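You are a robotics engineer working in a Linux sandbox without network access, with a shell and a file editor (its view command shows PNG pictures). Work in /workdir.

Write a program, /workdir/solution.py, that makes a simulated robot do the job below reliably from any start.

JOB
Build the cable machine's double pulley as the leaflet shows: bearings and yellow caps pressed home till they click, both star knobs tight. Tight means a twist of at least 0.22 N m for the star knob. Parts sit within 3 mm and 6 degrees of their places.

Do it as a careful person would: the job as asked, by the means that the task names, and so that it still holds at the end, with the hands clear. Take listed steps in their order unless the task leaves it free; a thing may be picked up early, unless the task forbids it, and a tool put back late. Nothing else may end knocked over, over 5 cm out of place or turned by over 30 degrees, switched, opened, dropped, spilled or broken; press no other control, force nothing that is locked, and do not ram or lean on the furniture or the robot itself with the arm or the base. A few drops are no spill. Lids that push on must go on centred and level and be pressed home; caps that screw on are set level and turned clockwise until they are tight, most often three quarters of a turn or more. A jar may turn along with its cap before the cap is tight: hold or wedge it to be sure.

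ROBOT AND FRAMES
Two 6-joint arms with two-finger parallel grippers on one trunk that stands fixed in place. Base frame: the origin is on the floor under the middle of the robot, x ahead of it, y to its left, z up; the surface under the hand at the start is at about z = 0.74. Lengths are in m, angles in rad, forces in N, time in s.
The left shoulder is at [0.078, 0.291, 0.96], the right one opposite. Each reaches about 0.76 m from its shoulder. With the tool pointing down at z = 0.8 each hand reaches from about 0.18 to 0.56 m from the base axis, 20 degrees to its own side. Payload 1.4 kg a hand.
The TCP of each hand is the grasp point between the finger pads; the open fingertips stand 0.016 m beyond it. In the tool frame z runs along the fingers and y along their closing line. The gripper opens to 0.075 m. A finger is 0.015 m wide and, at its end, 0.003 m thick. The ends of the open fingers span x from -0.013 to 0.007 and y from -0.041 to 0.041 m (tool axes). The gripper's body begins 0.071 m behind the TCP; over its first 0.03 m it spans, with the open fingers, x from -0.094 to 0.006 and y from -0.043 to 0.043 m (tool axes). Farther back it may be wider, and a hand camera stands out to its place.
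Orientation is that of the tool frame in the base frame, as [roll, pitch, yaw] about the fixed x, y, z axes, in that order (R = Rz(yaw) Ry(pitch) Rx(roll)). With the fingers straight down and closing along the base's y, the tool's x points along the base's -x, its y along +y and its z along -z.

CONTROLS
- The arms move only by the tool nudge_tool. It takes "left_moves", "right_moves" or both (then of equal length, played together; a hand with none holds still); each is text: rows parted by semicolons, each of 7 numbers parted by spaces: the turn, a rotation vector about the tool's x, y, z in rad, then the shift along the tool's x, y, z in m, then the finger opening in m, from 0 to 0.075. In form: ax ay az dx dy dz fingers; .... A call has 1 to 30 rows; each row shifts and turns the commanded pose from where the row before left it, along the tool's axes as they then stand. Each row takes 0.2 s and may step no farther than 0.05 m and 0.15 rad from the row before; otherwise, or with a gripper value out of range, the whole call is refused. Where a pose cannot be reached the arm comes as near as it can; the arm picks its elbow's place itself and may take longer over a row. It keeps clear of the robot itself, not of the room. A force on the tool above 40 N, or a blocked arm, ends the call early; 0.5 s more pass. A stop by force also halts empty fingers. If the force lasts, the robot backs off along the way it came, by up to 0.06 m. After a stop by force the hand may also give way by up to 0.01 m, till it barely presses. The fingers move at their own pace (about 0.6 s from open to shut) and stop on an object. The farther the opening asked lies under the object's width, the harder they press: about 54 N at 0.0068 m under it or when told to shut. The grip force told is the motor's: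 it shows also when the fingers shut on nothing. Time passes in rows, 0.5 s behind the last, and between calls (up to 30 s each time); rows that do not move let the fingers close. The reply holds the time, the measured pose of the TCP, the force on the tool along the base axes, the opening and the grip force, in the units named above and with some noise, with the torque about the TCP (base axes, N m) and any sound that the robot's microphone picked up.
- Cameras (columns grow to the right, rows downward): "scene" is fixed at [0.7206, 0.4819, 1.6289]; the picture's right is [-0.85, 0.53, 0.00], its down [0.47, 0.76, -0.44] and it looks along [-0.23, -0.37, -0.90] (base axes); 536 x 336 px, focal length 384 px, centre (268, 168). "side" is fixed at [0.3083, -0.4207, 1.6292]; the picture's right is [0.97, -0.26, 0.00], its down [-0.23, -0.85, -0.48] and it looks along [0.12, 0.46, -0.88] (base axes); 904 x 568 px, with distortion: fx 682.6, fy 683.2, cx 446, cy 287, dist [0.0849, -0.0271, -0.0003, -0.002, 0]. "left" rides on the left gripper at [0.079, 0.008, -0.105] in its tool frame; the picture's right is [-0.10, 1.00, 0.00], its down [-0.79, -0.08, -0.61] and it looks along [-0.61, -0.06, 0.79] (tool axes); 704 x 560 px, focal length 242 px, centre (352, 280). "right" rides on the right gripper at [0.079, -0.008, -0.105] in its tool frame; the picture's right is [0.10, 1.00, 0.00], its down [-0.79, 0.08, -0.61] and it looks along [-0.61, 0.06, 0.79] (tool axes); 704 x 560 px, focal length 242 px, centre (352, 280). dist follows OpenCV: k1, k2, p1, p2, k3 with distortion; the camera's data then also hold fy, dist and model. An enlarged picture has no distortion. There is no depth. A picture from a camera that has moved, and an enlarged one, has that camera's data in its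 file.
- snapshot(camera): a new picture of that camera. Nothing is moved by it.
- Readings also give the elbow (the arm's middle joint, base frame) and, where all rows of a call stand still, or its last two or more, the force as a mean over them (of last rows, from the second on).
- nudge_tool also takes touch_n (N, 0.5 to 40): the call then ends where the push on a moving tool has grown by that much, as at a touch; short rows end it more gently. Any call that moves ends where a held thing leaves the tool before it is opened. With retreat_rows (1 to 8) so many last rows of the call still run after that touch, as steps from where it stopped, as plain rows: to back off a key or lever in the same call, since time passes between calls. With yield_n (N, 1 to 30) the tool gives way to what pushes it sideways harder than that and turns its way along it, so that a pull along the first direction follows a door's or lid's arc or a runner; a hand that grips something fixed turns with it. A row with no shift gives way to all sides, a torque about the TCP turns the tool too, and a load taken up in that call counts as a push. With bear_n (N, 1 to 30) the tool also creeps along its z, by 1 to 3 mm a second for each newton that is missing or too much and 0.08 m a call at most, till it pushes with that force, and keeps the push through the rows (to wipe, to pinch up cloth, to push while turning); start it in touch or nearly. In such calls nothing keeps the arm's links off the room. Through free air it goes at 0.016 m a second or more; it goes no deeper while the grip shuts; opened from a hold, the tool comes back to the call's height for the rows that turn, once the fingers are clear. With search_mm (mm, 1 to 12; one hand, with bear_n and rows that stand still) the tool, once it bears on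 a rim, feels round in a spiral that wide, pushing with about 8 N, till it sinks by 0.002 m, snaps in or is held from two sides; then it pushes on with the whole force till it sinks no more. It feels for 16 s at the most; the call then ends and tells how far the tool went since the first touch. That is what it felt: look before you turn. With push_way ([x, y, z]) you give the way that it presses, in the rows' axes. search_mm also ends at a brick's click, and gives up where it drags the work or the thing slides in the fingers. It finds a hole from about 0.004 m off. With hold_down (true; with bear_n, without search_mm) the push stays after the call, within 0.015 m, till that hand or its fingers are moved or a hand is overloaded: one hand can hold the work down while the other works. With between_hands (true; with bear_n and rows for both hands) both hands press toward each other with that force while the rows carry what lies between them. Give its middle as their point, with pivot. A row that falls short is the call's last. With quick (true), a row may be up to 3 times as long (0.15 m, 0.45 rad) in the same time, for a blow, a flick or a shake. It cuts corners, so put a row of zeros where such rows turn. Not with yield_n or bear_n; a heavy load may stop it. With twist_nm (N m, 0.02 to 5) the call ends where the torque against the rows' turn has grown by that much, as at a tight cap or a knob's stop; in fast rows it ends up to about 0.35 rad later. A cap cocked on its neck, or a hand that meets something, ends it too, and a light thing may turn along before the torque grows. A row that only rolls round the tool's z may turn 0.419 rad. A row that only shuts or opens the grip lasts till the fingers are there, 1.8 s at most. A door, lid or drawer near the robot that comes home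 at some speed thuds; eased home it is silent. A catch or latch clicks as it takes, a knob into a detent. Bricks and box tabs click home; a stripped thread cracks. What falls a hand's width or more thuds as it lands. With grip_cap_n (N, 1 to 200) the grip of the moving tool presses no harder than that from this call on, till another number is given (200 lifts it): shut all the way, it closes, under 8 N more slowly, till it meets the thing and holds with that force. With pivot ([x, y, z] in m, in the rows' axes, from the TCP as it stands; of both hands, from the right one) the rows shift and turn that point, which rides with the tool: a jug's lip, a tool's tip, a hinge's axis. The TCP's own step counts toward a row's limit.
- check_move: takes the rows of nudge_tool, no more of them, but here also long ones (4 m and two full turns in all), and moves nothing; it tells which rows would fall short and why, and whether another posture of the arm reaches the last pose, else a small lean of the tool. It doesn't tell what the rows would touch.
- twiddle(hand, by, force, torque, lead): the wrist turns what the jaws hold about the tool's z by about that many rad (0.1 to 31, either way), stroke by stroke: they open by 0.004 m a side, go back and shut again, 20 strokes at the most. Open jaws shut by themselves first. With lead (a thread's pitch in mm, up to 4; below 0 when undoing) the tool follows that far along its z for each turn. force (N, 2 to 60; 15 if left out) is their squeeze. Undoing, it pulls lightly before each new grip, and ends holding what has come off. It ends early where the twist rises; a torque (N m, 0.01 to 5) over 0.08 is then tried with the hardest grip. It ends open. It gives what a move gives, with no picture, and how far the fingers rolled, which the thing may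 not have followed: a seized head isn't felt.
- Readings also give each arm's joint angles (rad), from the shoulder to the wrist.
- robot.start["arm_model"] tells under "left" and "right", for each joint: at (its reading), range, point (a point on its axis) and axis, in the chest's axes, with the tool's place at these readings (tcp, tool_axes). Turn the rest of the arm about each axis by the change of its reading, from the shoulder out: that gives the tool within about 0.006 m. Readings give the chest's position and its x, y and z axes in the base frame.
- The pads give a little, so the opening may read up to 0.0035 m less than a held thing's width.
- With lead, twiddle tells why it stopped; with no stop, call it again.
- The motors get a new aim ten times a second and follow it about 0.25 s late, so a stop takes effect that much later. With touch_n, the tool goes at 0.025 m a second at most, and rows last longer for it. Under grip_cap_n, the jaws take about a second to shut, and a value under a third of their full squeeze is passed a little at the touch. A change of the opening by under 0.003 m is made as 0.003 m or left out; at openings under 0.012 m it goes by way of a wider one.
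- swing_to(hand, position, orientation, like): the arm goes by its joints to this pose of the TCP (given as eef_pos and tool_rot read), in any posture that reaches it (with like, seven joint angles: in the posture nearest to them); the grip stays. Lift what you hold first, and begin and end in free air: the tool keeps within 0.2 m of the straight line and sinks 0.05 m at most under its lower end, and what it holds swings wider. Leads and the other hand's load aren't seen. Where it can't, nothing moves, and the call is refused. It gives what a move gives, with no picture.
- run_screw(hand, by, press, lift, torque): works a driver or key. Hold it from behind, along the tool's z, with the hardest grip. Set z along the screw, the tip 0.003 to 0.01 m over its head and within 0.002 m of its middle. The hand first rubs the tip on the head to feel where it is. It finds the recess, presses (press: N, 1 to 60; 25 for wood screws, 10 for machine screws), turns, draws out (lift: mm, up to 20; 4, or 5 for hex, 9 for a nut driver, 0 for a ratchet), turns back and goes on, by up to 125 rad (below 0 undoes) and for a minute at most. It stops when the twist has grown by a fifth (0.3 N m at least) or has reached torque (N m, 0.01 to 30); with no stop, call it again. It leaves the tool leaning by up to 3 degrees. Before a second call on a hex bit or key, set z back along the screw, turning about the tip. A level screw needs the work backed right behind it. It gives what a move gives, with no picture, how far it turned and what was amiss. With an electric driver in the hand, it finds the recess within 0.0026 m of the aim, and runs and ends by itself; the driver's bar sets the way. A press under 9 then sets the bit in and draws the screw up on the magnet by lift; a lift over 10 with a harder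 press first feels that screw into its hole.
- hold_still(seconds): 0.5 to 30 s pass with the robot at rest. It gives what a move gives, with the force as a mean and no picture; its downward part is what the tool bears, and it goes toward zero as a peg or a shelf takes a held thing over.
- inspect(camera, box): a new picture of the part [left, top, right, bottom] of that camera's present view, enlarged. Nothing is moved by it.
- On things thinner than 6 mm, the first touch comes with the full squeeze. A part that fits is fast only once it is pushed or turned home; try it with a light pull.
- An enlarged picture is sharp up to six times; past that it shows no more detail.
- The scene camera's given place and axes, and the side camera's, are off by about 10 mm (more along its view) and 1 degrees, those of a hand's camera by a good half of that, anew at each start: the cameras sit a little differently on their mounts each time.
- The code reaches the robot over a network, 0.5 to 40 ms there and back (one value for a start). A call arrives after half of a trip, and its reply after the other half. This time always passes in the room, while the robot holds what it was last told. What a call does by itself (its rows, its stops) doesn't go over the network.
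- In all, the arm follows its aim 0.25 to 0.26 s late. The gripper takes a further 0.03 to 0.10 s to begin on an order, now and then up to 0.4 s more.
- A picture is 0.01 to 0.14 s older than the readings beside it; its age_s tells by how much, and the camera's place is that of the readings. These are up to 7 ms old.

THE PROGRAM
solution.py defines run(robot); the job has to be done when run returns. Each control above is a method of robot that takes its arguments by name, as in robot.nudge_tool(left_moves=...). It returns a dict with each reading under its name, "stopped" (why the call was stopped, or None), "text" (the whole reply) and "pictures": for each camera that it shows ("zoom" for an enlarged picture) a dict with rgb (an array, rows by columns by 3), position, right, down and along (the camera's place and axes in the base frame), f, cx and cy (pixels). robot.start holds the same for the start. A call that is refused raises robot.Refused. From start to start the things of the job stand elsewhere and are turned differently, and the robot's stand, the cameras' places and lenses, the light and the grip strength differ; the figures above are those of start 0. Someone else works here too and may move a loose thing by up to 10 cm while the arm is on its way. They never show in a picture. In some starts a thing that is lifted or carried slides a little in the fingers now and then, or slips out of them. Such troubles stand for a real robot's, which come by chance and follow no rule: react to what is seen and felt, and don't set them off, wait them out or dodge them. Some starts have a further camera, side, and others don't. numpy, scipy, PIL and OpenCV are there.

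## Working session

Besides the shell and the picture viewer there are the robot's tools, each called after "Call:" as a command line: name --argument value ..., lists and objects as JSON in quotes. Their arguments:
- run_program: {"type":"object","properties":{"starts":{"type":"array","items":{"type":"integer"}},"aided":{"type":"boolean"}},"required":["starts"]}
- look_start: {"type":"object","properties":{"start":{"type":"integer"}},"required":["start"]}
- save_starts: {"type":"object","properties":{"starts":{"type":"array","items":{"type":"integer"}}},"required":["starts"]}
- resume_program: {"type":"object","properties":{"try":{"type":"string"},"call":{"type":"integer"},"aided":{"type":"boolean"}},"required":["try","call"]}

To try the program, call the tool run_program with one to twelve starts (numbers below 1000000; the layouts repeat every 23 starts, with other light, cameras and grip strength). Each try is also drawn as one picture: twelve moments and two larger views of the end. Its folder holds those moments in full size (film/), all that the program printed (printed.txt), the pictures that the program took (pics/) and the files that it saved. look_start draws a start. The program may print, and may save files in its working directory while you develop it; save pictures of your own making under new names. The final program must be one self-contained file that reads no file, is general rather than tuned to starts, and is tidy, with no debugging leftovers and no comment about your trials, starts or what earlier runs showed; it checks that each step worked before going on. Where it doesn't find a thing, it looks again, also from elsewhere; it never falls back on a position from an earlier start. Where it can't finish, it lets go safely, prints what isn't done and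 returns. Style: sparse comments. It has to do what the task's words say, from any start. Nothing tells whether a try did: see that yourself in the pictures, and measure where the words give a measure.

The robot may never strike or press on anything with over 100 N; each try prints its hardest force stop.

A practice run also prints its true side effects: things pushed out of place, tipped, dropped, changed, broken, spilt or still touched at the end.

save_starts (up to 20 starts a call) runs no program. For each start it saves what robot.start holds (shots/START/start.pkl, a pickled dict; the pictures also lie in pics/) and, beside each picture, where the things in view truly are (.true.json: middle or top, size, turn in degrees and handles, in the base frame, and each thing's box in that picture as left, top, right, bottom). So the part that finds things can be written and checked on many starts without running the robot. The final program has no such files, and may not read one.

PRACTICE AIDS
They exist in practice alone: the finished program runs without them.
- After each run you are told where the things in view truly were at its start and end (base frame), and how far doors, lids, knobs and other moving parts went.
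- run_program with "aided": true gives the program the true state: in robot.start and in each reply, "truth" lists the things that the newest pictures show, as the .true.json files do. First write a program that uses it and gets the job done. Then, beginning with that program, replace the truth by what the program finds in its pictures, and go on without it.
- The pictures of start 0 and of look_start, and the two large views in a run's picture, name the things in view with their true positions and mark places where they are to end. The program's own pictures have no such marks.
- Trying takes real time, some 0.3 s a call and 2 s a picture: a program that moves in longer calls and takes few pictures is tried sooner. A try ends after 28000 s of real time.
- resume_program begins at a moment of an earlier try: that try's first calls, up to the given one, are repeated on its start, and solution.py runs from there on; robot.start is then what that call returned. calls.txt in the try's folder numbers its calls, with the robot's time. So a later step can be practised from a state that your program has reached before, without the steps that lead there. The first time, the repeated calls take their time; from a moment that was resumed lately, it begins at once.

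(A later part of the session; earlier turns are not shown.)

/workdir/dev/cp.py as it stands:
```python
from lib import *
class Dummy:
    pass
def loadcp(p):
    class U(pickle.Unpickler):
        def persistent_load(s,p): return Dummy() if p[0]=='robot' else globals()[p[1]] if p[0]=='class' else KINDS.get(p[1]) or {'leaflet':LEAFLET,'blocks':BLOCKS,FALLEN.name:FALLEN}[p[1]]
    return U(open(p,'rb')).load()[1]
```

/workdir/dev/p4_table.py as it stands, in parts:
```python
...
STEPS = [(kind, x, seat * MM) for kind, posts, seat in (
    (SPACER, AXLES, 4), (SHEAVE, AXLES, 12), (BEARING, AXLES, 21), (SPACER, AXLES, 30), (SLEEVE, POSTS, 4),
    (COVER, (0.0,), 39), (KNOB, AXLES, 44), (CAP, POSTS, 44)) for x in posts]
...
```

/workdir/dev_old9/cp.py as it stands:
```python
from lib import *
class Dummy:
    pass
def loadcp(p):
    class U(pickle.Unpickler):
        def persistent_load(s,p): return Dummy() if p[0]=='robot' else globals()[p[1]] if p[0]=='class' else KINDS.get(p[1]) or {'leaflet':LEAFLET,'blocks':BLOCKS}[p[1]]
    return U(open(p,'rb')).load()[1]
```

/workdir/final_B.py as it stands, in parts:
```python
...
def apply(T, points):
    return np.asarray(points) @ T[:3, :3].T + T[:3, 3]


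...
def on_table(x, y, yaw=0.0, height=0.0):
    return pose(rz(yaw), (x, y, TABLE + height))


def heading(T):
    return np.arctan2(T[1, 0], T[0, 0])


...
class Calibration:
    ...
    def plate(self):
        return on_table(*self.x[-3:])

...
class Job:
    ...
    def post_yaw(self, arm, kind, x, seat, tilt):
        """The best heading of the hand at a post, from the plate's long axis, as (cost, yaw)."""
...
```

```bash
cd /workdir; ls runs/043_start697/pics | grep png | sort -n | awk -F_ '$1>980' | tr '\n' ' '; echo; sed -n 980,1250p runs/043_start697/calls.txt | awk '{printf "%s:%s:%s ", $1,$2,substr($4,1,3)}'; echo; sed -n 194,215p dev/p1_core.py; grep -n "def deck_room" -A14 dev/p*.py; grep -n "def off_deck" -B4 -A10 dev/p*.py; grep -n "def clearance" -A12 dev/p*.py
```

```text
983_zoom.png 988_zoom.png 990_zoom.png 998_zoom.png 1000_zoom.png 1001_zoom.png 1003_zoom.png 1010_zoom.png 1014_zoom.png 1032_zoom.png 1045_zoom.png 1060_zoom.png 1076_zoom.png 1089_zoom.png 1102_zoom.png 1119_zoom.png 1133_zoom.png 1146_zoom.png 1162_zoom.png 1187_zoom.png 1213_zoom.png 1222_zoom.png 1229_zoom.png 1231_zoom.png 1242_zoom.png 1244_zoom.png 1245_zoom.png 1247_zoom.png 1261_zoom.png 1271_zoom.png 1273_zoom.png 1286_zoom.png 1291_zoom.png 1293_zoom.png 1304_zoom.png 1306_zoom.png 1307_zoom.png 1309_zoom.png 1319_zoom.png 1321_zoom.png 1329_zoom.png 1333_zoom.png 1334_zoom.png 1335_zoom.png 1336_zoom.png 1337_zoom.png 1338_zoom.png 1339_zoom.png 1340_zoom.png 1341_zoom.png 1344_zoom.png 1348_zoom.png 1350_zoom.png 1362_zoom.png 1364_zoom.png 1375_zoom.png 1378_zoom.png 1379_zoom.png 1380_zoom.png 1381_zoom.png 1382_zoom.png 1383_zoom.png 1384_zoom.png 1385_zoom.png 1386_zoom.png 1389_zoom.png 1392_zoom.png 1394_zoom.png 1405_zoom.png 1407_zoom.png 1420_zoom.png 1423_zoom.png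 1424_zoom.png 1425_zoom.png 1426_zoom.png 1427_zoom.png 1428_zoom.png 1429_zoom.png 1430_zoom.png 1431_zoom.png 1434_zoom.png 1437_zoom.png 1439_zoom.png 1451_zoom.png 1453_zoom.png 1464_zoom.png 1467_zoom.png 1468_zoom.png 1469_zoom.png 1470_zoom.png 1471_zoom.png 1472_zoom.png 1473_zoom.png 1474_zoom.png 1475_zoom.png 1478_zoom.png 1482_zoom.png 1484_zoom.png 1496_zoom.png 1498_zoom.png 1510_zoom.png 1513_zoom.png 1514_zoom.png 1515_zoom.png 1516_zoom.png 1517_zoom.png 1518_zoom.png 1519_zoom.png 1520_zoom.png 1521_zoom.png 1524_zoom.png 1527_zoom.png 1529_zoom.png 1540_zoom.png 1542_zoom.png 1554_zoom.png 1557_zoom.png 1558_zoom.png 1559_zoom.png 1560_zoom.png 1561_zoom.png 1562_zoom.png 1563_zoom.png 1564_zoom.png 1565_zoom.png 1568_zoom.png 1571_zoom.png 1573_zoom.png 1587_zoom.png 1589_zoom.png 1604_zoom.png 1607_zoom.png 1608_zoom.png 1609_zoom.png 1610_zoom.png 1611_zoom.png 1612_zoom.png 1613_zoom.png 1614_zoom.png 1615_zoom.png 1618_zoom.png 1621_zoom.png 1623_zoom.png 1635_zoom.png 1637_zoom.png 1650_zoom.png 
980:1656.1:nud 981:1656.9:nud 982:1656.9:ins 983:1658.5:nud 984:1659.7:nud 985:1660.4:nud 986:1662.5:nud 987:1665.3:nud 988:1668.0:nud 989:1670.8:nud 990:1673.5:nud 991:1676.3:nud 992:1677.8:nud 993:1678.6:nud 994:1680.9:nud 995:1687.5:nud 996:1688.5:nud 997:1688.6:ins 998:1690.2:nud 999:1691.4:nud 1000:1692.1:nud 1001:1694.3:nud 1002:1697.0:nud 1003:1699.8:nud 1004:1702.5:nud 1005:1705.4:nud 1006:1708.1:nud 1007:1709.7:nud 1008:1710.4:nud 1009:1712.8:nud 1010:1719.3:nud 1011:1720.3:nud 1012:1720.3:ins 1013:1723.4:nud 1014:1725.5:nud 1015:1728.3:nud 1016:1731.0:nud 1017:1733.8:nud 1018:1736.5:nud 1019:1739.3:nud 1020:1740.8:nud 1021:1741.6:nud 1022:1743.9:nud 1023:1750.5:nud 1024:1751.2:nud 1025:1751.2:ins 1026:1754.3:nud 1027:1756.3:nud 1028:1759.0:nud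 1029:1761.8:nud 1030:1764.5:nud 1031:1767.3:nud 1032:1770.0:nud 1033:1771.6:nud 1034:1772.3:nud 1035:1774.7:nud 1036:1781.2:nud 1037:1782.2:nud 1038:1782.2:ins 1039:1783.9:nud 1040:1785.0:nud 1041:1786.2:nud 1042:1786.9:nud 1043:1789.3:nud 1044:1792.0:nud 1045:1794.8:nud 1046:1797.5:nud 1047:1800.3:nud 1048:1803.0:nud 1049:1804.5:nud 1050:1805.3:nud 1051:1807.8:nud 1052:1814.4:nud 1053:1815.1:nud 1054:1815.2:ins 1055:1816.8:nud 1056:1817.6:nud 1057:1819.5:nud 1058:1822.3:nud 1059:1825.0:nud 1060:1827.8:nud 1061:1830.5:nud 1062:1833.2:nud 1063:1834.8:nud 1064:1835.5:nud 1065:1837.7:nud 1066:1844.2:nud 1067:1845.3:nud 1068:1845.3:ins 1069:1848.5:nud 1070:1850.6:nud 1071:1853.4:nud 1072:1856.1:nud 1073:1858.9:nud 1074:1861.6:nud 1075:1864.4:nud 1076:1866.0:nud 1077:1866.7:nud 1078:1869.0:nud 1079:1875.6:nud 1080:1876.3:nud 1081:1876.4:ins 1082:1879.8:nud 1083:1881.0:nud 1084:1881.7:nud 1085:1884.1:nud 1086:1886.8:nud 1087:1889.7:nud 1088:1892.4:nud 1089:1895.2:nud 1090:1897.9:nud 1091:1899.5:nud 1092:1900.4:nud 1093:1902.6:nud 1094:1909.1:nud 1095:1909.9:nud 1096:1909.9:ins 1097:1911.6:nud 1098:1912.7:nud 1099:1913.5:nud 1100:1915.4:nud 1101:1917.2:nud 1102:1918.9:nud 1103:1920.7:nud 1104:1922.4:nud 1105:1924.2:nud 1106:1925.9:nud 1107:1927.6:nud 1108:1929.4:nud 1109:1931.1:nud 1110:1932.9:nud 1111:1934.6:nud 1112:1936.4:nud 1113:1938.1:nud 1114:1939.9:nud 1115:1941.6:nud 1116:1943.1:nud 1117:1944.1:nud 1118:1946.6:nud 1119:1953.2:nud 1120:1954.2:nud 1121:1954.3:ins 1122:1955.9:nud 1123:1957.1:nud 1124:1957.8:nud 1125:1960.0:nud 1126:1961.7:nud 1127:1963.5:nud 1128:1965.2:nud 1129:1967.0:nud 1130:1968.7:nud 1131:1970.5:nud 1132:1972.2:nud 1133:1974.0:nud 1134:1975.7:nud 1135:1977.5:nud 1136:1979.2:nud 1137:1981.0:nud 1138:1982.7:nud 1139:1984.5:nud 1140:1986.2:nud 1141:1987.7:nud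 1142:1988.7:nud 1143:1990.8:nud 1144:1997.4:nud 1145:1998.1:nud 1146:1998.2:ins 1147:1999.8:nud 1148:2001.0:nud 1149:2001.7:nud 1150:2003.8:nud 1151:2005.6:nud 1152:2006.7:nud 1153:2009.1:nud 1154:2011.0:nud 1155:2011.1:ins 1156:2012.9:swi 1157:2019.6:nud 1158:2021.1:nud 1159:2021.8:swi 1160:2028.4:nud 1161:2029.2:nud 1162:2029.2:ins 1163:2031.5:nud 1164:2031.5:ins 1165:2032.7:nud 1166:2034.5:nud 1167:2035.6:nud 1168:2036.8:nud 1169:2037.9:nud 1170:2039.0:nud 1171:2040.8:nud 1172:2041.5:nud 1173:2043.5:nud 1174:2046.6:nud 1175:2046.7:ins 1176:2050.5:nud 1177:2050.5:ins 1178:2051.0:ins 1179:2053.0:nud 1180:2053.1:ins 1181:2056.6:nud 1182:2057.8:nud 1183:2058.9:nud 1184:2060.1:nud 1185:2061.2:nud 1186:2062.4:nud 1187:2063.5:nud 1188:2064.7:nud 1189:2065.8:nud 1190:2066.9:nud 1191:2068.1:nud 1192:2069.2:nud 1193:2070.4:nud 1194:2070.4:ins 1195:2073.9:nud 1196:2075.1:nud 1197:2076.2:nud 1198:2078.0:nud 1199:2082.5:nud 1200:2084.1:nud 1201:2084.8:nud 1202:2087.0:nud 1203:2089.1:nud 1204:2089.1:ins 1205:2091.1:nud 1206:2091.1:ins 1207:2092.7:nud 1208:2093.9:nud 1209:2095.0:nud 1210:2096.2:nud 1211:2097.3:nud 1212:2099.0:nud 1213:2101.2:nud 1214:2103.3:nud 1215:2105.5:nud 1216:2106.8:nud 1217:2108.8:nud 1218:2108.8:ins 1219:2110.1:swi 1220:2116.0:nud 1221:2116.8:swi 1222:2123.4:nud 1223:2123.4:ins 1224:2125.4:nud 1225:2125.5:ins 1226:2126.7:nud 1227:2127.9:nud 1228:2129.1:nud 1229:2130.8:nud 1230:2132.0:nud 1231:2133.7:nud 1232:2135.5:nud 1233:2136.2:nud 1234:2138.2:nud 1235:2141.3:nud 1236:2141.3:ins 1237:2146.6:nud 1238:2146.6:ins 1239:2146.8:ins 1240:2148.6:nud 1241:2148.7:ins 1242:2149.9:nud 1243:2151.7:nud 1244:2156.2:nud 1245:2160.8:nud 1246:2165.3:nud 1247:2166.9:nud 1248:2167.6:nud 1249:2169.6:nud 1250:2171.7:nud 
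dev/p4_table.py:99:def deck_room(T):
dev/p4_table.py-100-    """Room between the hand and the zone round the robot's deck that it keeps out of."""
dev/p4_table.py-101-    P = apply(T, HULL)
dev/p4_table.py-102-    out = np.c_[P[:, 0] - 0.17, np.abs(P[:, 1]) - 0.43, P[:, 2] - 0.86]
dev/p4_table.py-103-    return np.min(norm(np.maximum(out, 0)) + np.minimum(out.max(1), 0) - 0.028 * (np.arange(len(P)) == 0)) - 0.014
dev/p4_table.py-104-
dev/p4_table.py-105-
dev/p4_table.py-106-def clearance(T, opening, obstacles):
dev/p4_table.py-107-    """Room between the hand with its camera and the obstacle points, the deck and, for its rear, the table."""
dev/p4_table.py-108-    P = apply(inv(T), obstacles[norm(obstacles - T[:3, 3]) < 0.3])
dev/p4_table.py-109-    return min(hand_distance(P, opening).min(initial=1), norm(P - LENS).min(initial=1) - 0.028, deck_room(T),
dev/p4_table.py-110-               apply(T, LENS)[2] - TABLE - 0.02, apply(T, HULL[2:])[:, 2].min() - TABLE - 0.008)
dev/p4_table.py-111-
dev/p4_table.py-112-
dev/p4_table.py-113-def motor_room(side, q, obstacles):
dev/p4_table.py-90-                 *product((-0.044, 0.006), (-0.046, 0.046), (-0.03,))])
dev/p4_table.py-91-HEEL = np.array([[-0.094, y, -0.071] for y in (-0.046, 0.046)])
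dev/p4_table.py-92-
dev/p4_table.py-93-
dev/p4_table.py:94:def off_deck(P):
dev/p4_table.py-95-    """How far a place on the table is from the robot's deck."""
dev/p4_table.py-96-    return np.maximum(P[..., 0] - 0.17, np.abs(P[..., 1]) - 0.43)
dev/p4_table.py-97-
dev/p4_table.py-98-
dev/p4_table.py-99-def deck_room(T):
dev/p4_table.py-100-    """Room between the hand and the zone round the robot's deck that it keeps out of."""
dev/p4_table.py-101-    P = apply(T, HULL)
dev/p4_table.py-102-    out = np.c_[P[:, 0] - 0.17, np.abs(P[:, 1]) - 0.43, P[:, 2] - 0.86]
dev/p4_table.py-103-    return np.min(norm(np.maximum(out, 0)) + np.minimum(out.max(1), 0) - 0.028 * (np.arange(len(P)) == 0)) - 0.014
dev/p4_table.py-104-
dev/p4_table.py:106:def clearance(T, opening, obstacles):
dev/p4_table.py-107-    """Room between the hand with its camera and the obstacle points, the deck and, for its rear, the table."""
dev/p4_table.py-108-    P = apply(inv(T), obstacles[norm(obstacles - T[:3, 3]) < 0.3])
dev/p4_table.py-109-    return min(hand_distance(P, opening).min(initial=1), norm(P - LENS).min(initial=1) - 0.028, deck_room(T),
dev/p4_table.py-110-               apply(T, LENS)[2] - TABLE - 0.02, apply(T, HULL[2:])[:, 2].min() - TABLE - 0.008)
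dev/p4_table.py-111-
dev/p4_table.py-112-
dev/p4_table.py-113-def motor_room(side, q, obstacles):
dev/p4_table.py-114-    """Room round the motor that stands out from the wrist."""
dev/p4_table.py-115-    _, points, axes = chain(side, q)
dev/p4_table.py-116-    return norm(obstacles - points[4] - 0.07 * SIGN[side] * axes[4]).min(initial=1) - 0.048
dev/p4_table.py-117-
dev/p4_table.py-118-
```

```bash
cd /workdir; python3 - <<'E'
import cv2,numpy as np
d='runs/043_start697/pics/'
ids=[1304,1306,1307,1309,1319,1321,1329,1348,1350,1362,1364,1375]
ims=[cv2.resize(cv2.imread(d+'%d_zoom.png'%i),(470,374)) for i in ids]
for im,i in zip(ims,ids): cv2.putText(im,str(i),(5,20),0,.7,(0,0,255),2)
cv2.imwrite('/tmp/a.png',np.vstack([np.hstack(ims[i:i+4]) for i in (0,4,8)]))
E
```

```text
(no output)
```

View /tmp/a.png

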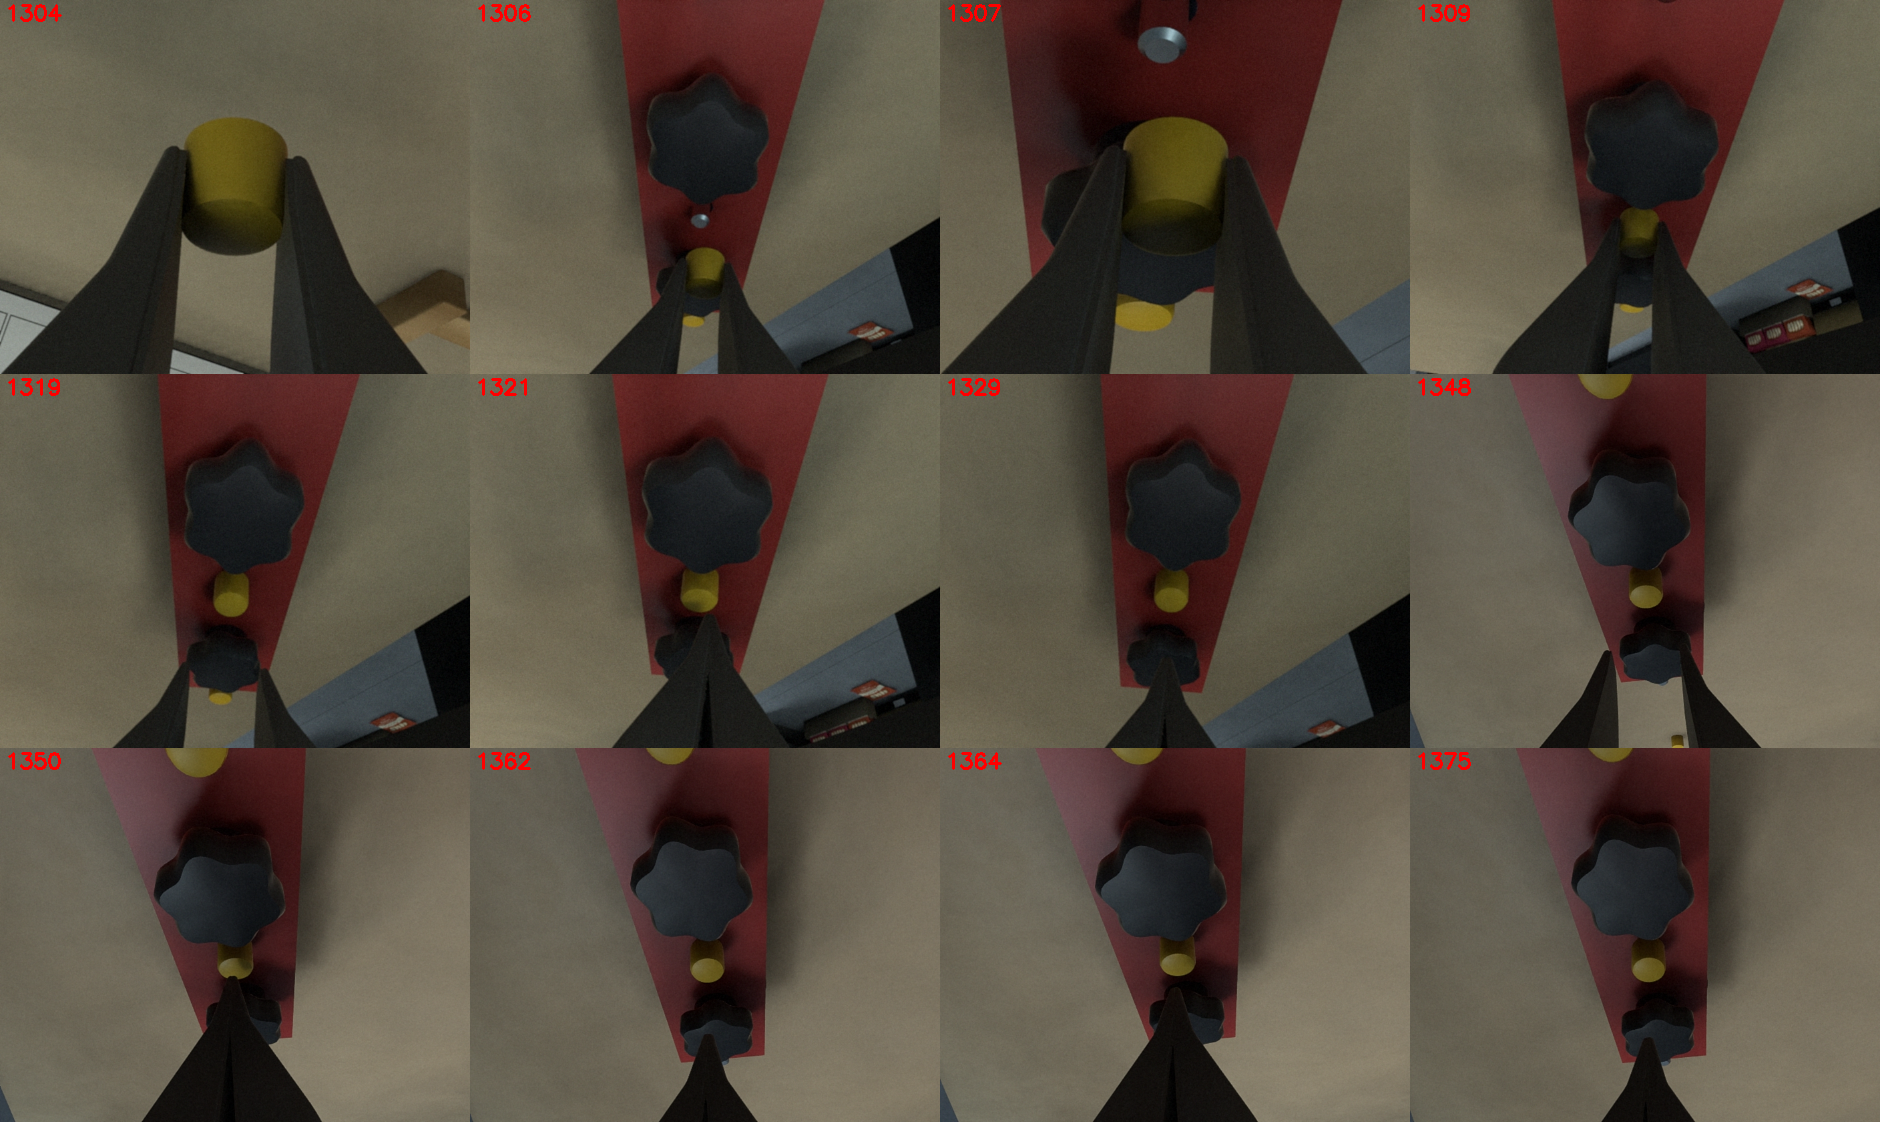

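```bash
cd /workdir/dev; cat p2_vision.py; sed -n 262,284p p5_job.py; cat lib.py
```

```text
# ---------------------------------------------------------------- edge models
# An edge sample is a row: point, tangent, outward normal, and how the colour differs inside from outside.
# A shape gives its edge samples as seen from an eye, and the solids that hide what lies behind them.

ANY, LIGHT, DARK = (0, 0, 0), (1, 0, 0), (-1, 0, 0)
RED, LIT_RED, ORANGE = (0, 1, 0), (0.7, 0.7, 0), (0, 0.7, 0.7)
YELLOW, BLUE, BLEACHED = (0, 0, 1), (-0.6, -0.5, -0.6), (0.5, -0.6, -0.6)


def line(a, b, normal, colour, n):
    a, b = np.array(a, float), np.array(b, float)
    points = a + (b - a) * (np.arange(n)[:, None] + 0.5) / n
    return np.c_[points, np.tile(np.r_[(b - a) / norm(b - a), normal, colour], (n, 1))]


def rim(eye, r, z, colour, n=32, chamfer=0.0, sense=1, x=0.0, lobe=0.0):
    """A circular edge; of a chamfer, the outermost edge that the eye sees."""
    a = (np.arange(n) + 0.5) * 2 * np.pi / n
    radial, along = np.c_[np.cos(a), np.sin(a), 0 * a], np.c_[-np.sin(a), np.cos(a), 0 * a]
    radius = (r + lobe * np.cos(6 * a))[:, None]
    points = [x, 0, z] + radius * radial
    tangent = radius * along - 6 * lobe * np.sin(6 * a)[:, None] * radial
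    seen = np.sum((sense * radial + UP) * (eye - points), axis=1) > 0
    points -= chamfer * np.where(seen[:, None], UP, sense * radial)
    return np.c_[points, tangent / norm(tangent)[:, None], sense * radial, np.tile(colour, (n, 1))]


def flanks(eye, r, z0, z1, colour, n, x=0.0):
    toward = np.arctan2(eye[1], eye[0] - x)
    spread = np.arccos(min(1.0, r / (np.hypot(eye[0] - x, eye[1]) + 1e-9)))
    normals = [np.array([np.cos(a), np.sin(a), 0]) for a in (toward - spread, toward + spread)]
    return np.vstack([line([x, 0, z0] + r * out, [x, 0, z1] + r * out, out, colour, n) for out in normals])


def tube(bore, r, z0, z1, chamfer=0.0, x=0.0, lobe=0.0):
    def contains(P, margin):
        hit = (P[..., 2] > z0 - margin) & (P[..., 2] < z1 + margin) & (np.abs(P[..., 1]) < r + lobe + margin)
        dx, dy, z = (P[hit] - [x, 0, 0]).T
        cut = np.maximum(0, z - z1 + chamfer) - margin
        radius = np.hypot(dx, dy)
        hit[hit] = (radius < r - cut + (lobe and lobe * np.cos(6 * np.arctan2(dy, dx)))) & ((radius > bore + cut) | (bore == 0))
        return hit
    return [contains]


def board(thick, holes):
    def contains(P, margin):
        hit = (np.abs(P - [0, 0, thick / 2]) < np.array([HALF_LENGTH, HALF_WIDTH, thick / 2]) + margin).all(-1)
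        for x, r in holes:
            hit[hit] = np.hypot(P[hit][:, 0] - x, P[hit][:, 1]) > r - margin
        return hit
    return [contains]


def slab(eye, thick, n):
    corners = np.array([[1, 1], [-1, 1], [-1, -1], [1, -1]]) * [HALF_LENGTH, HALF_WIDTH]
    edges, front = [], thick * (eye[2] > 0)
    for i, count in enumerate((n, n // 2, n, n // 2)):
        a, b = corners[i], corners[(i + 1) % 4]
        normal = np.r_[(a + b) / norm(a + b), 0]
        near = (eye[:2] - a) @ normal[:2] > 0
        edges.append(line([*a, front], [*b, front], normal, LIT_RED if near else RED, count))
        if near:
            edges.append(line([*a, thick - front], [*b, thick - front], normal, RED, count // 2))
    return edges


HALF_LENGTH, HALF_WIDTH = 92 * MM, 27.85 * MM
AXLES, POSTS = (-41 * MM, 41 * MM), (-81 * MM, 0.0, 81 * MM)
AXLE_TOP, POST_TOP, PLATE_TOP, COVER_SEAT = 59.4 * MM, 54.4 * MM, 3.95 * MM, 39 * MM


def post_shape(x):
    r, top, chamfer = (4.87 * MM, AXLE_TOP, 0.94 * MM) if x in AXLES else (3.87 * MM, POST_TOP, 1.25 * MM)
    return lambda eye: ([flanks(eye, r, 0.01, top - 0.003, ANY, 12, x), rim(eye, r - chamfer, top, ANY, 20, x=x),
                         rim(eye, r, top - chamfer, ANY, 16, x=x)], tube(0, r, 0, top, chamfer, x))


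def plate_shape(eye):
    posts = [post_shape(x)(eye) for x in POSTS + AXLES]
    return slab(eye, PLATE_TOP, 44) + sum((edges for edges, _ in posts), []), sum((solids for _, solids in posts), [])


def fallen_shape(eye):
    """The axle plate where it may be lit from any side and hide its posts."""
    edges, solids = plate_shape(eye)
    return [edge for edge in edges if tuple(edge[0, 9:]) != LIT_RED], solids + board(PLATE_TOP, ())


def cover_shape(eye):
    holes = [(x, 5.5 * MM) for x in AXLES] + [(x, 4.5 * MM) for x in POSTS]
    return slab(eye, 5 * MM, 44) + [rim(eye, r, 5 * MM, LIT_RED, 20, 0.3 * MM, -1, x) for x, r in holes], board(5 * MM, holes)


def spacer_shape(eye):
    r, bore, top = 9.5 * MM, 5.34 * MM, 8 * MM
    return ([rim(eye, r, top, ANY, 48, 0.72 * MM), rim(eye, bore, top, LIGHT, 32, MM, -1), rim(eye, r, 0.4 * MM, ANY, 32)],
            tube(bore, r, 0, top, MM))


def bearing_shape(eye):
    r, bore, top, seal = 15 * MM, 5.42 * MM, 9 * MM, 8.96 * MM
    return ([rim(eye, 12.5 * MM, seal, ORANGE, 56), rim(eye, 8.16 * MM, seal, ORANGE, 36, sense=-1),
             rim(eye, r, top, ANY, 24, 0.9 * MM), rim(eye, bore, top, ANY, 16, MM, -1)], tube(bore, r, 0, top, 0.9 * MM))


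def sheave_shape(eye):
    r, pocket, bore, top, floor = 29 * MM, 15.39 * MM, 5.38 * MM, 18 * MM, 8.87 * MM
    return ([rim(eye, r, top, DARK, 56, 1.1 * MM), rim(eye, r, 0.86 * MM, DARK, 48),
             rim(eye, pocket, top, ANY, 36, 0.87 * MM, -1), rim(eye, 15 * MM, floor, LIGHT, 36),
             rim(eye, bore, floor, ANY, 20, sense=-1)], tube(pocket, r, 0, top, 1.1 * MM) + tube(bore, r, 0, floor))


def sleeve_shape(eye):
    r, bore, top = 8 * MM, 4.36 * MM, 35 * MM
    return ([rim(eye, r, top, ANY, 36, 0.89 * MM), rim(eye, bore, top, LIGHT, 24, 1.06 * MM, -1),
             rim(eye, r, 0.3 * MM, BLUE, 36), flanks(eye, r, 1 * MM, 33 * MM, BLUE, 16)], tube(bore, r, 0, top, 0.89 * MM))


def cap_shape(eye):
    return ([rim(eye, 6.9 * MM, 13.7 * MM, ANY, 36), rim(eye, 7.5 * MM, 0.35 * MM, YELLOW, 56),
             flanks(eye, 7.5 * MM, 1 * MM, 13 * MM, YELLOW, 12)], tube(0, 7.5 * MM, 0, 13.7 * MM, 0.6 * MM))


def knob_shape(eye):
    r, lobe, hub, under, top = 18.06 * MM, 1.78 * MM, 11.42 * MM, 12.64 * MM, 24 * MM
    return ([rim(eye, 16.8 * MM, top, ANY, 72, lobe=1.61 * MM), rim(eye, r, under, DARK, 72, lobe=lobe),
             rim(eye, hub, 0, DARK, 24)], tube(0, r, under, top, 1.56 * MM, lobe=lobe) + tube(0, hub, 0, under))


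LEAFLET_TOP = np.array([0.15, 0, 0.259])


def leaflet_shape(_eye):
    side = np.array([0, 0.208, 0])
    return [line(-side, side, (-0.5, 0, -0.87), BLEACHED, 60)] + [
        line(s * side, s * side + LEAFLET_TOP, (0, s, 0), ANY, 30) for s in (-1, 1)], []


def finger_shape(opening):
    def shape(_eye):
        edges = []
        for s in (-1, 1):
            for a, b, normal, n in (((6.23, 2.99, 14), (6.12, 6.32, -4), (0, s, 0), 14),
                                    ((6.2, 7.03, -10), (6.23, 14.54, -28), (0, s, 0), 14),
                                    ((5.92, 1.2, 16), (5.92, 2.2, 16), (0, 0, 1), 5),
                                    ((4, 0, 15.54), (-4, 0, 15.5), (0, -s, 0), 10),
                                    ((-6.78, 0, 13.5), (-23.48, 0.1, -6), (0, -s, 0), 14)):
                a, b = ((np.array(p) * MM + [0, opening / 2, 0]) * [1, s, 1] for p in (a, b))
                edges.append(line(a, b, normal, DARK, n))
        return edges, []
    return shape


def inside(P, solids, margin):
    hit = np.zeros(P.shape[:-1], bool)
    for contains in solids:
        hit |= contains(P, margin)
    return hit


# ---------------------------------------------------------------- pictures

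RAY = np.r_[np.arange(0.6, 4, 0.7), np.arange(4, 30, 1.5), np.arange(30, 120, 3)] * MM


def sample(image, u):
    u = u.astype(np.float32)
    return cv2.remap(image, u[..., 0], u[..., 1], cv2.INTER_LINEAR, borderMode=cv2.BORDER_REPLICATE)


class Match:
    """A fitted pose with its information matrix and the share of edges found."""

    def __init__(self, T, information=np.zeros((6, 6)), quality=0.0, count=0):
        self.T, self.information, self.quality, self.count = T, information, quality, count

    def merit(self):
        return self.quality * np.sqrt(self.count)


class View:
    """One picture with its camera's pose, and what is known to stand in the way."""

    def __init__(self, picture, T):
        self.rgb, self.f, self.T = picture['rgb'], picture['f'], T
        self.centre = np.array([picture['cx'], picture['cy']]) - 0.5
        self.size = np.array(self.rgb.shape[1::-1])
        self.hand, self.screens = None, []
        r, g, b = cv2.split(cv2.GaussianBlur(self.rgb.astype(np.float32), (0, 0), 0.7))
        self.features = cv2.merge([(r + g + b) / 3, 1.2 * (r - g), 1.2 * (g - b)])

    def project(self, P):
        X = apply(inv(self.T), P)
        return self.centre + self.f * X[..., :2] / np.maximum(X[..., 2:], 1e-3)

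    def along_ray(self, p, height):
        """The point at a height above the table that this camera sees at the same pixel as p."""
        eye = self.T[:3, 3]
        return eye + (p - eye) * (TABLE + height - eye[2]) / (p[2] - eye[2])

    def level(self, T, height=0.0):
        """T slid along its line of sight till it lies flat at a height above the table."""
        return on_table(*self.along_ray(T[:3, 3], height)[:2], heading(T), height)

    def scale(self, p):
        """Pixels to a metre at p."""
        return self.f / max(apply(inv(self.T), p)[2], 0.03)

    def shows(self, P, border=3):
        u = self.project(P)
        return (apply(inv(self.T), P)[..., 2] > 0.02) & ((u > border) & (u < self.size - 1 - border)).all(-1)

    def rays(self, P):
        way = self.T[:3, 3] - P
        return P[:, None] + RAY[:, None] * (way / norm(way)[:, None])[:, None]

    def screened(self, rays):
        hit = np.zeros(len(rays), bool)
        if self.hand is not None:
            tool, opening = self.hand
            way = rays[:, 0] - self.T[:3, 3]
            steps = np.arange(0.05, 0.16, 0.003)
            near_eye = self.T[:3, 3] + steps[:, None] * (way / norm(way)[:, None])[:, None]
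            hit |= (hand_distance(apply(inv(tool), rays), opening) < np.minimum(0.03 * RAY, MM)).any(1)
            hit |= ((hand_distance(apply(inv(tool), near_eye), opening) < MM) & (steps < norm(way)[:, None] - 0.1)).any(1)
        for T, solids in self.screens:
            hit |= inside(apply(inv(T), rays), solids, 0.3 * MM).any(1)
        return hit

    def edges(self, shape, T):
        """The visible edge samples: points, their pixels, their normals in the picture, their colours."""
        edges, solids = shape(inv(T)[:3] @ self.T[:, 3])
        E = np.vstack(edges)
        E = E[self.shows(apply(T, E[:, :3]))]
        rays = self.rays(apply(T, E[:, :3]))
        E = E[~(inside(apply(inv(T), rays), solids, -0.25 * MM).any(1) | self.screened(rays))]
        u, ahead, out = (self.project(apply(T, E[:, :3] + 1e-4 * w)) for w in (0, E[:, 3:6], E[:, 6:9]))
        n = (ahead - u)[:, ::-1] * [1, -1]
        n *= (np.where(np.sum(n * (out - u), axis=1) < 0, -1, 1) / (norm(n) + 1e-12))[:, None]
        return E[:, :3], u, n, E[:, 9:]

    def blurred(self, sigma):
        return self.features if sigma < 0.9 else cv2.GaussianBlur(self.features, (0, 0), sigma)

    @staticmethod
    def strength(step, brightness, colours):
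        """How much a colour step looks like the expected edge."""
        signed = np.maximum(np.einsum('ijk,ik->ij', step, colours), 0)
        contrast = np.where(colours.any(1)[:, None], signed, norm(step)) / (brightness + 20)
        return np.sqrt(np.clip((contrast - 0.025) / 0.1, 0, None))

    def search(self, shape, T, shifts, step):
        """Scores the shape at T moved by each of the shifts, which lie a step apart."""
        P, _, n, colours = self.edges(shape, T)
        if len(P) < 10:
            return np.zeros(len(shifts))
        gap = max(1.0, 0.6 * step * self.scale(T[:3, 3]))
        image = self.blurred(gap * 0.8)
        u = self.project(apply(T, P)[:, None] + shifts)
        a, b = sample(image, u - gap * n[:, None]), sample(image, u + gap * n[:, None])
        found = self.strength(a - b, (a[..., 0] + b[..., 0]) / 2, colours)
        return np.mean(np.minimum(found, 1.5) * ((u > 0) & (u < self.size - 1)).all(-1), axis=0)

    def peaks(self, u, n, colours, reach):
        """Candidate edges along each normal: their offsets in pixels and their strengths."""
        step = max(1.0, reach / 14)
        along = np.arange(-reach - 2 * step, reach + 2.5 * step, step)
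        image, across = self.blurred(0.6 * step), n[:, ::-1] * [-1, 1]
        profile = sum(sample(image, (u + k * across)[:, None] + along[:, None] * n[:, None]) for k in (-1.5, 0, 1.5)) / 3
        s = self.strength(profile[:, :-2] - profile[:, 2:], profile[:, 1:-1, 0], colours) ** 2
        a, b, c = s[:, :-2], s[:, 1:-1], s[:, 2:]
        at = along[2:-2] + step * np.clip(0.5 * (a - c) / np.minimum(a - 2 * b + c, -1e-9), -0.5, 0.5)
        return at, np.where((b >= a) & (b > c), np.sqrt(b), 0)

    def fit(self, shape, T, sigma, reaches, prior=None, slack=0.2 * MM):
        """Pulls the shape onto the picture's edges; sigma tells how far its pose may stray from the prior."""
        prior = T if prior is None else prior
        stiffness = np.diag(np.array(sigma, float) ** -2)
        for reach in reaches:
            P, u, n, colours = self.edges(shape, T)
            if len(P) < 12:
                return Match(T)
            reach = max(3.0, reach * self.scale(apply(T, P).mean(0)))
            at, strength = self.peaks(u, n, colours, reach)
            rows = np.arange(len(P))
            for spread in np.geomspace(0.6 * reach, max(0.8, 0.2 * reach), 5):
                X = apply(T, P)
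                moved = np.sum((self.project(X) - u) * n, axis=1)
                best = np.argmax(np.minimum(strength, 1.6) * np.exp(-0.5 * ((at - moved[:, None]) / spread) ** 2), axis=1)
                error, found = at[rows, best] - moved, strength[rows, best]
                weight = np.minimum(found, 1) / (1 + (error / (0.6 * spread)) ** 2) ** 2 / (2 * spread) ** 2
                C = apply(inv(self.T), X)
                G = self.f / C[:, 2:] * np.c_[n, -np.sum(n * C[:, :2], axis=1) / C[:, 2]] @ self.T[:3, :3].T
                J = np.c_[np.cross(X - T[:3, 3], G), G]
                information = J.T @ (J * weight[:, None])
                T = changed(T, np.linalg.solve(information + stiffness, J.T @ (weight * error) - stiffness @ change(T, prior)))
        good = (np.abs(error) < max(1.0, slack * self.scale(T[:3, 3]))) & (found > 0.3)
        return Match(T, information, good.mean(), good.sum())


def told_pose(picture):
    U, _, V = np.linalg.svd(np.array([picture['right'], picture['down'], picture['along']]).T)
    return pose(U @ V, picture['position'])


def photograph(robot, camera, T, at=None, zoom=1.0):
    """A view from the camera that stands at T, enlarged round a point."""
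    if zoom <= 1:
        return View(robot.snapshot(camera=camera)['pictures'][camera], T)
    lens = robot.start['pictures'][camera]
    size, X = np.array(lens['rgb'].shape[1::-1]), apply(inv(T), at)
    half = np.round(size / 2 / zoom)
    middle = np.round(np.clip([lens['cx'], lens['cy']] + lens['f'] * X[:2] / max(X[2], 0.01), half, size - half))
    box = [int(v) for v in (*(middle - half), *(middle + half))]
    return View(robot.inspect(camera=camera, box=box)['pictures']['zoom'], T)


def panorama(robot, camera, T, n):
    """The camera's whole view, put together from n by n enlarged pictures."""
    lens = robot.start['pictures'][camera]
    size = np.array(lens['rgb'].shape[1::-1])
    rgb, centre = np.zeros((*size[::-1] * n, 3), np.uint8), n * np.array([lens['cx'], lens['cy']])
    tile = size // n + 4
    for i, j in np.ndindex(n, n):
        corner = (size - tile) * [i, j] // (n - 1)
        picture = robot.inspect(camera=camera, box=[int(v) for v in (*corner, *(corner + tile))])['pictures']['zoom']
        scale = n * lens['f'] / picture['f']
        M = np.c_[scale * np.eye(2), centre - 0.5 - scale * (np.array([picture['cx'], picture['cy']]) - 0.5)]
        cv2.warpAffine(picture['rgb'], M, rgb.shape[1::-1], rgb, borderMode=cv2.BORDER_TRANSPARENT)
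    return View({'rgb': rgb, 'f': n * lens['f'], 'cx': centre[0], 'cy': centre[1]}, T)
        view = arm.look(apply(T, [0, 0, kind.height / 2]), np.clip(0.11 / (kind.radius + 0.3 * kind.height + 0.006), 1.5, 6))
        sigma = [0.03, 0.03, 0.1, 0.003, 0.003, 0.003]
        match = view.fit(kind.shape, T, sigma, [0.002, 0.001, 0.0005, 0.0003])
        pads, shifts = tool @ pose(p=[0, 0, 0.012]), squares(0.008, 0.001)[:, [0, 2, 1]] @ tool[:3, :3].T
        for pivot in (0, 0.15, -0.15, 0.3, -0.3):
            if match.quality < 0.65:
                other = locate(view, kind.shape, kind.poses(pads @ pose(ry(pivot)) @ inv(pads) @ T), shifts, 0.001, sigma)
                if other.merit() > match.merit() * (1.15 if pivot else 1):
                    match = other
        log('load', kind.name, 'q %.2f n %d' % (match.quality, match.count), f1(change(inv(tool) @ match.T, arm.in_hand)), 'w %.1f' % (arm.width * 1e3))
        if match.quality < 0.5:
            raise Failed(f'the {kind.name} is not seen in the hand')
        # A picture tells little about depth, so the part is taken to move along the line of sight only as it moves across it.
        before, after = (apply(at, [0, 0, kind.height / 2]) for at in (T, match.T))
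        sight = (before - view.T[:3, 3]) / norm(before - view.T[:3, 3])
        along = (after - before) @ sight
        allowed = doubt + 2 * max(0.0, norm(after - before - along * sight) - 0.45 * MM)
        arm.in_hand = inv(tool) @ shifted(match.T, sight * (np.clip(along, -allowed, allowed) - along))

    def see_post(self, view, x):
        """The top of a post in the plate's axes."""
        view.screens.append((self.plate.T, self.screen()[1][len(PLATE.solids):]))
        match = view.fit(post_shape(x), self.plate.T, [1e-4] * 3 + [5e-4, 5e-4, 1e-4], [0.001, 0.0005])
import pickle,glob,json,sys,time
for _f in ('p1_core','p2_vision','p3_arm','p4_table','p5_job'):
    import os
    if os.path.exists(f'/workdir/dev/{_f}.py'): exec(compile(open(f'/workdir/dev/{_f}.py').read(),_f,'exec'))
np.set_printoptions(precision=4,suppress=True,linewidth=170)
def draw(v,shape,T,name=None,crop=False,im=None):
    im=np.ascontiguousarray(v.rgb[:,:,::-1]).copy() if im is None else im
    P,u,n,c=v.edges(shape,T)
    if len(P):
        at,s=v.peaks(u,n,c,3);ok=((s>.3)&(np.abs(at)<max(1,.0002*v.scale(T[:3,3])))).any(1)
        for p,w in zip(u,ok): cv2.circle(im,tuple(np.int32(p*16)),14,(0,255,0) if w else (255,0,255),-1,cv2.LINE_AA,4)
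        if crop:
            c=u.mean(0);r=int(np.abs(u-c).max()*1.3)+5;im=cv2.getRectSubPix(im,(2*r,2*r),tuple(c))
    if name: cv2.imwrite(name,im)
    return im
def f1(v,k=1e3): return '['+' '.join('%.1f'%x for x in np.ravel(v)*k)+']'
VERB=[0]
def log(*a):
    if VERB[0]: print(*a)
KINDS={k.name:k for k in(SPACER,SHEAVE,BEARING,SLEEVE,KNOB,CAP,COVER,PLATE)}
def pic(run,n,L=None):
    L=L or pickle.load(open(f'/workdir/runs/{run}/log.pkl','rb'))
    p=L['PICS'][n];return View(dict(rgb=cv2.imread(f'/workdir/runs/{run}/v{n:03d}.jpg')[:,:,::-1],f=p['f'],cx=p['centre'][0]+.5,cy=p['centre'][1]+.5),p['T']),p
```

```bash
cd /workdir; cat runs/043_start697/pics/1329_zoom.json; echo; for d in runs/040_start*; do echo $d; grep -h "mounted cap\|press\|THREAD cap" $d/out.txt | awk '/THREAD cap/{f=1} f' | grep -v "^$" | awk '{ if ($2=="press") printf "p%s%s ", $3, ($NF=="True"?"*":""); else if ($2=="THREAD") printf "\n  x=%s ", $4; else printf "[q%s %s %s %s ", $5,$8,$9,$10 }'; echo; done
```

```text
{"position": [0.3906, -0.0932, 0.9243], "right": [-0.8608, -0.5084, -0.0209], "down": [-0.2834, 0.4448, 0.8496], "along": [-0.4226, 0.7373, -0.527], "f": 528.6, "cx": 352.0, "cy": 492.1, "age_s": 0.039}
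runs/040_start599

  x=-0.081 [q0.84 [-0.2 0.8 1.5] p8 p15 p21* [q0.79 [-0.2 0.8 0.3] 
  x=0.0 [q0.90 [-0.1 0.3 2.6] p8 p15* [q0.91 [-0.1 0.2 1.2] 
  x=0.081 [q0.90 [0.0 -0.1 1.5] p8 p15* [q0.94 [-0.0 -0.2 0.0] 
runs/040_start600

  x=-0.081 [q0.96 [-0.1 1.2 2.7] p8 p15 p21* [q0.95 [-0.1 0.9 1.3] 
  x=0.0 [q0.92 [0.1 0.2 2.3] p8 p15* [q0.92 [0.1 0.2 1.3] 
  x=0.081 [q0.90 [0.2 -0.2 1.9] p8 p15* [q0.91 [0.2 -0.5 1.0] 
runs/040_start601

  x=-0.081 [q0.87 [-0.2 0.7 1.4] p8 p15* [q0.87 [-0.2 0.8 0.2] 
  x=0.0 [q0.92 [-0.1 -0.0 2.2] p8 p15 p21* [q0.90 [-0.1 0.1 1.3] 
  x=0.081 [q0.95 [0.0 -0.6 1.5] p8 p15* [q0.92 [0.0 -0.5 0.2] 
runs/040_start603

  x=-0.081 [q0.61 [-0.1 -1.1 1.5] p8 p15* [q0.86 [-0.2 -0.8 0.5] 
  x=0.0 [q0.82 [-0.1 -0.8 2.2] p8 p15* [q0.82 [-0.0 -0.7 1.1] 
  x=0.081 [q0.94 [-0.1 -1.2 1.4] p8 p15 p21* [q0.93 [-0.1 -0.9 0.4] 
runs/040_start605

runs/040_start609

  x=-0.081 [q0.90 [-0.0 -0.5 2.7] p8 p15* [q0.90 [0.1 -0.6 1.2] 
  x=0.0 [q0.92 [0.1 -0.4 2.4] p8 p15 p21* [q0.92 [0.2 -0.6 1.3] 
  x=0.081 [q0.91 [0.2 -0.6 2.0] p8 p15* [q0.87 [0.1 -0.5 1.9] 
runs/040_start610

  x=-0.081 [q0.95 [-0.0 0.3 2.2] p8 p15* [q0.95 [-0.0 0.3 1.2] 
  x=0.0 [q0.93 [0.1 -0.4 2.3] p8 p15* [q0.93 [0.1 -0.1 1.4] 
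  x=0.081 [q0.79 [0.1 -0.3 2.4] p8 p15* [q0.84 [0.2 -0.7 0.9] 
runs/040_start611

  x=-0.081 [q0.95 [0.0 -0.3 0.6] p8 p15 p21* [q0.95 [0.0 -0.6 -0.4] 
  x=0.0 [q0.87 [0.0 -0.8 2.5] p8 p15* [q0.92 [0.0 -0.6 1.0] 
  x=0.081 [q0.58 [0.0 -0.7 1.1] p8 p15* [q0.78 [0.2 -0.9 0.3] 
runs/040_start614

  x=-0.081 [q0.94 [0.1 -0.6 0.9] p8 p15* [q0.95 [0.1 -0.7 -0.3] 
  x=0.0 [q0.88 [0.0 -0.6 2.4] p8 p15* [q0.91 [0.1 -0.6 1.4] 
  x=0.081 [q0.88 [0.2 -0.6 1.4] p8 p15* [q0.86 [0.2 -0.8 0.3] 
runs/040_start617

  x=-0.081 [q0.92 [-0.1 0.7 2.6] p8 p15 p21* [q0.94 [-0.1 0.9 1.2] 
  x=0.0 [q0.92 [0.1 0.2 2.7] p8 p15 p21* [q0.91 [0.1 0.3 1.3] 
  x=0.081 [q0.89 [0.1 -0.8 0.9] p8 p15 p21* [q0.70 [0.0 -0.9 0.5] 
runs/040_start619

  x=-0.081 [q0.93 [-0.1 1.1 1.4] p8 p15* [q0.93 [-0.0 0.7 -0.3] 
  x=0.0 [q0.80 [-0.0 0.4 2.5] p8 p15 p21* [q0.86 [-0.0 0.5 0.8] 
  x=0.081 [q0.55 [-0.0 0.2 2.0] p8 p15 p21* [q0.87 [0.2 0.2 0.8] 
runs/040_start620

  x=-0.081 [q0.80 [-0.1 0.7 0.9] p8 p15* [q0.91 [-0.0 0.8 -0.1] 
  x=0.0 [q0.55 [0.1 0.1 2.6] p8 p15* [q0.49 [0.1 -0.0 1.9] 
  x=0.081 [q0.48 [0.1 -0.6 2.4] p8 p15 p21* [q0.75 [0.2 -0.4 1.0] 
```

```bash
cd /workdir/dev; grep -n "^STEPS" -A8 p4_table.py; ls ../runs/040_start600/cp*; cat > /tmp/t1.py <<'E'
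import sys; sys.path.insert(0,'/workdir/dev')
from cp import *
job=loadcp(sorted(glob.glob('/workdir/runs/040_start600/cp*.pkl'))[-1])
print(len(job.mounted), job.plate.T[:3,3], np.degrees(heading(job.plate.T)), [(t.kind.name,t.T[:3,3]) for t in job.loose])
for hd in (-112,68):
  job.plate.T=on_table(.251,.071,np.radians(hd))
  kind,x,seat=STEPS[-1]
  print(hd,apply(job.plate.T,[x,0,0]))
  for arm in job.arms:
    print(arm.side,[(t,np.round(job.post_yaw(arm,kind,x,seat,np.radians(t)),2)) for t in (20,16,24,27,32,38,10,0)])
E
python3 /tmp/t1.py; grep -h "PUT\|CHECK\|SCREW" ../runs/040_start600/out.txt | head -40
```

```text
50:STEPS = [(kind, x, seat * MM) for kind, posts, seat in (
51-    (SPACER, AXLES, 4), (SHEAVE, AXLES, 12), (BEARING, AXLES, 21), (SPACER, AXLES, 30), (SLEEVE, POSTS, 4),
52-    (COVER, (0.0,), 39), (KNOB, AXLES, 44), (CAP, POSTS, 44)) for x in posts]
53-
54-
55-class Thing:
56-    def __init__(self, kind, T, propped=False):
57-        self.kind, self.T, self.propped, self.confirmed = kind, T, propped, False
58-
../runs/040_start600/cp0047.pkl
../runs/040_start600/cp0091.pkl
../runs/040_start600/cp0129.pkl
../runs/040_start600/cp0169.pkl
../runs/040_start600/cp0206.pkl
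../runs/040_start600/cp0268.pkl
../runs/040_start600/cp0337.pkl
../runs/040_start600/cp0372.pkl
../runs/040_start600/cp0403.pkl
../runs/040_start600/cp0435.pkl
../runs/040_start600/cp0468.pkl
../runs/040_start600/cp0504.pkl
../runs/040_start600/cp0571.pkl
../runs/040_start600/cp0847.pkl
../runs/040_start600/cp1150.pkl
../runs/040_start600/cp1205.pkl
../runs/040_start600/cp1254.pkl
16 [0.2827 0.063  0.7399] -105.32132992666295 [('cap', array([ 0.6737, -0.1518,  0.74  ]))]
-112 [ 0.2207 -0.0041  0.74  ]
left [(20, array([inf,  0.])), (16, array([inf,  0.])), (24, array([inf,  0.])), (27, array([inf,  0.])), (32, array([inf,  0.])), (38, array([inf,  0.])), (10, array([inf,  0.])), (0, array([inf,  0.]))]
right [(20, array([inf,  0.])), (16, array([inf,  0.])), (24, array([inf,  0.])), (27, array([inf,  0.])), (32, array([inf,  0.])), (38, array([inf,  0.])), (10, array([inf,  0.])), (0, array([inf,  0.]))]
68 [0.2813 0.1461 0.74  ]
left [(20, array([0.96, 3.14])), (16, array([0.84, 0.  ])), (24, array([0.81, 3.14])), (27, array([0.72, 3.14])), (32, array([0.58, 3.14])), (38, array([0.5 , 3.14])), (10, array([0.59, 0.  ])), (0, array([0.48, 0.  ]))]
right [(20, array([0.46, 0.  ])), (16, array([0.32, 0.  ])), (24, array([0.6, 0. ])), (27, array([0.7, 0. ])), (32, array([0.8, 0. ])), (38, array([1.01, 0.  ])), (10, array([0.52, 0.  ])), (0, array([inf,  0.]))]
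39/8 PUT axle plate [290.0 50.0 740.0] -1.8325957145940461
47/9 CHECKPOINT 0 sim 86 real 179 cpu 22
91/21 CHECKPOINT 1 sim 156 real 240 cpu 26
129/29 CHECKPOINT 2 sim 216 real 297 cpu 27
169/37 CHECKPOINT 3 sim 276 real 358 cpu 29
206/44 CHECKPOINT 4 sim 334 real 429 cpu 30
268/55 CHECKPOINT 5 sim 423 real 556 cpu 32
282/57 PUT bearing [490.0 275.0 740.0] 0.0
337/67 CHECKPOINT 6 sim 535 real 698 cpu 35
372/75 CHECKPOINT 7 sim 590 real 754 cpu 36
403/82 CHECKPOINT 8 sim 639 real 800 cpu 37
435/90 CHECKPOINT 9 sim 692 real 863 cpu 38
468/97 CHECKPOINT 10 sim 741 real 929 cpu 39
504/104 CHECKPOINT 11 sim 796 real 1000 cpu 40
527/108 PUT cover plate [464.2 150.8 740.0] -2.356194490192345
571/115 CHECKPOINT 12 sim 907 real 1111 cpu 46
597/122 SCREW left [  12.     -135.4688   54.5312]
847/136 CHECKPOINT 13 sim 1422 real 2348 cpu 58
863/138 PUT star knob [490.0 -300.0 740.0] 0.0
898/145 SCREW right [  6.     -53.4037 101.5963]
1150/165 CHECKPOINT 14 sim 1997 real 3656 cpu 79
1205/175 CHECKPOINT 15 sim 2074 real 3759 cpu 80
1254/185 CHECKPOINT 16 sim 2139 real 3847 cpu 82
1269/188 PUT cap [465.0 -150.0 740.0] 1.6910003034857323e-17
```

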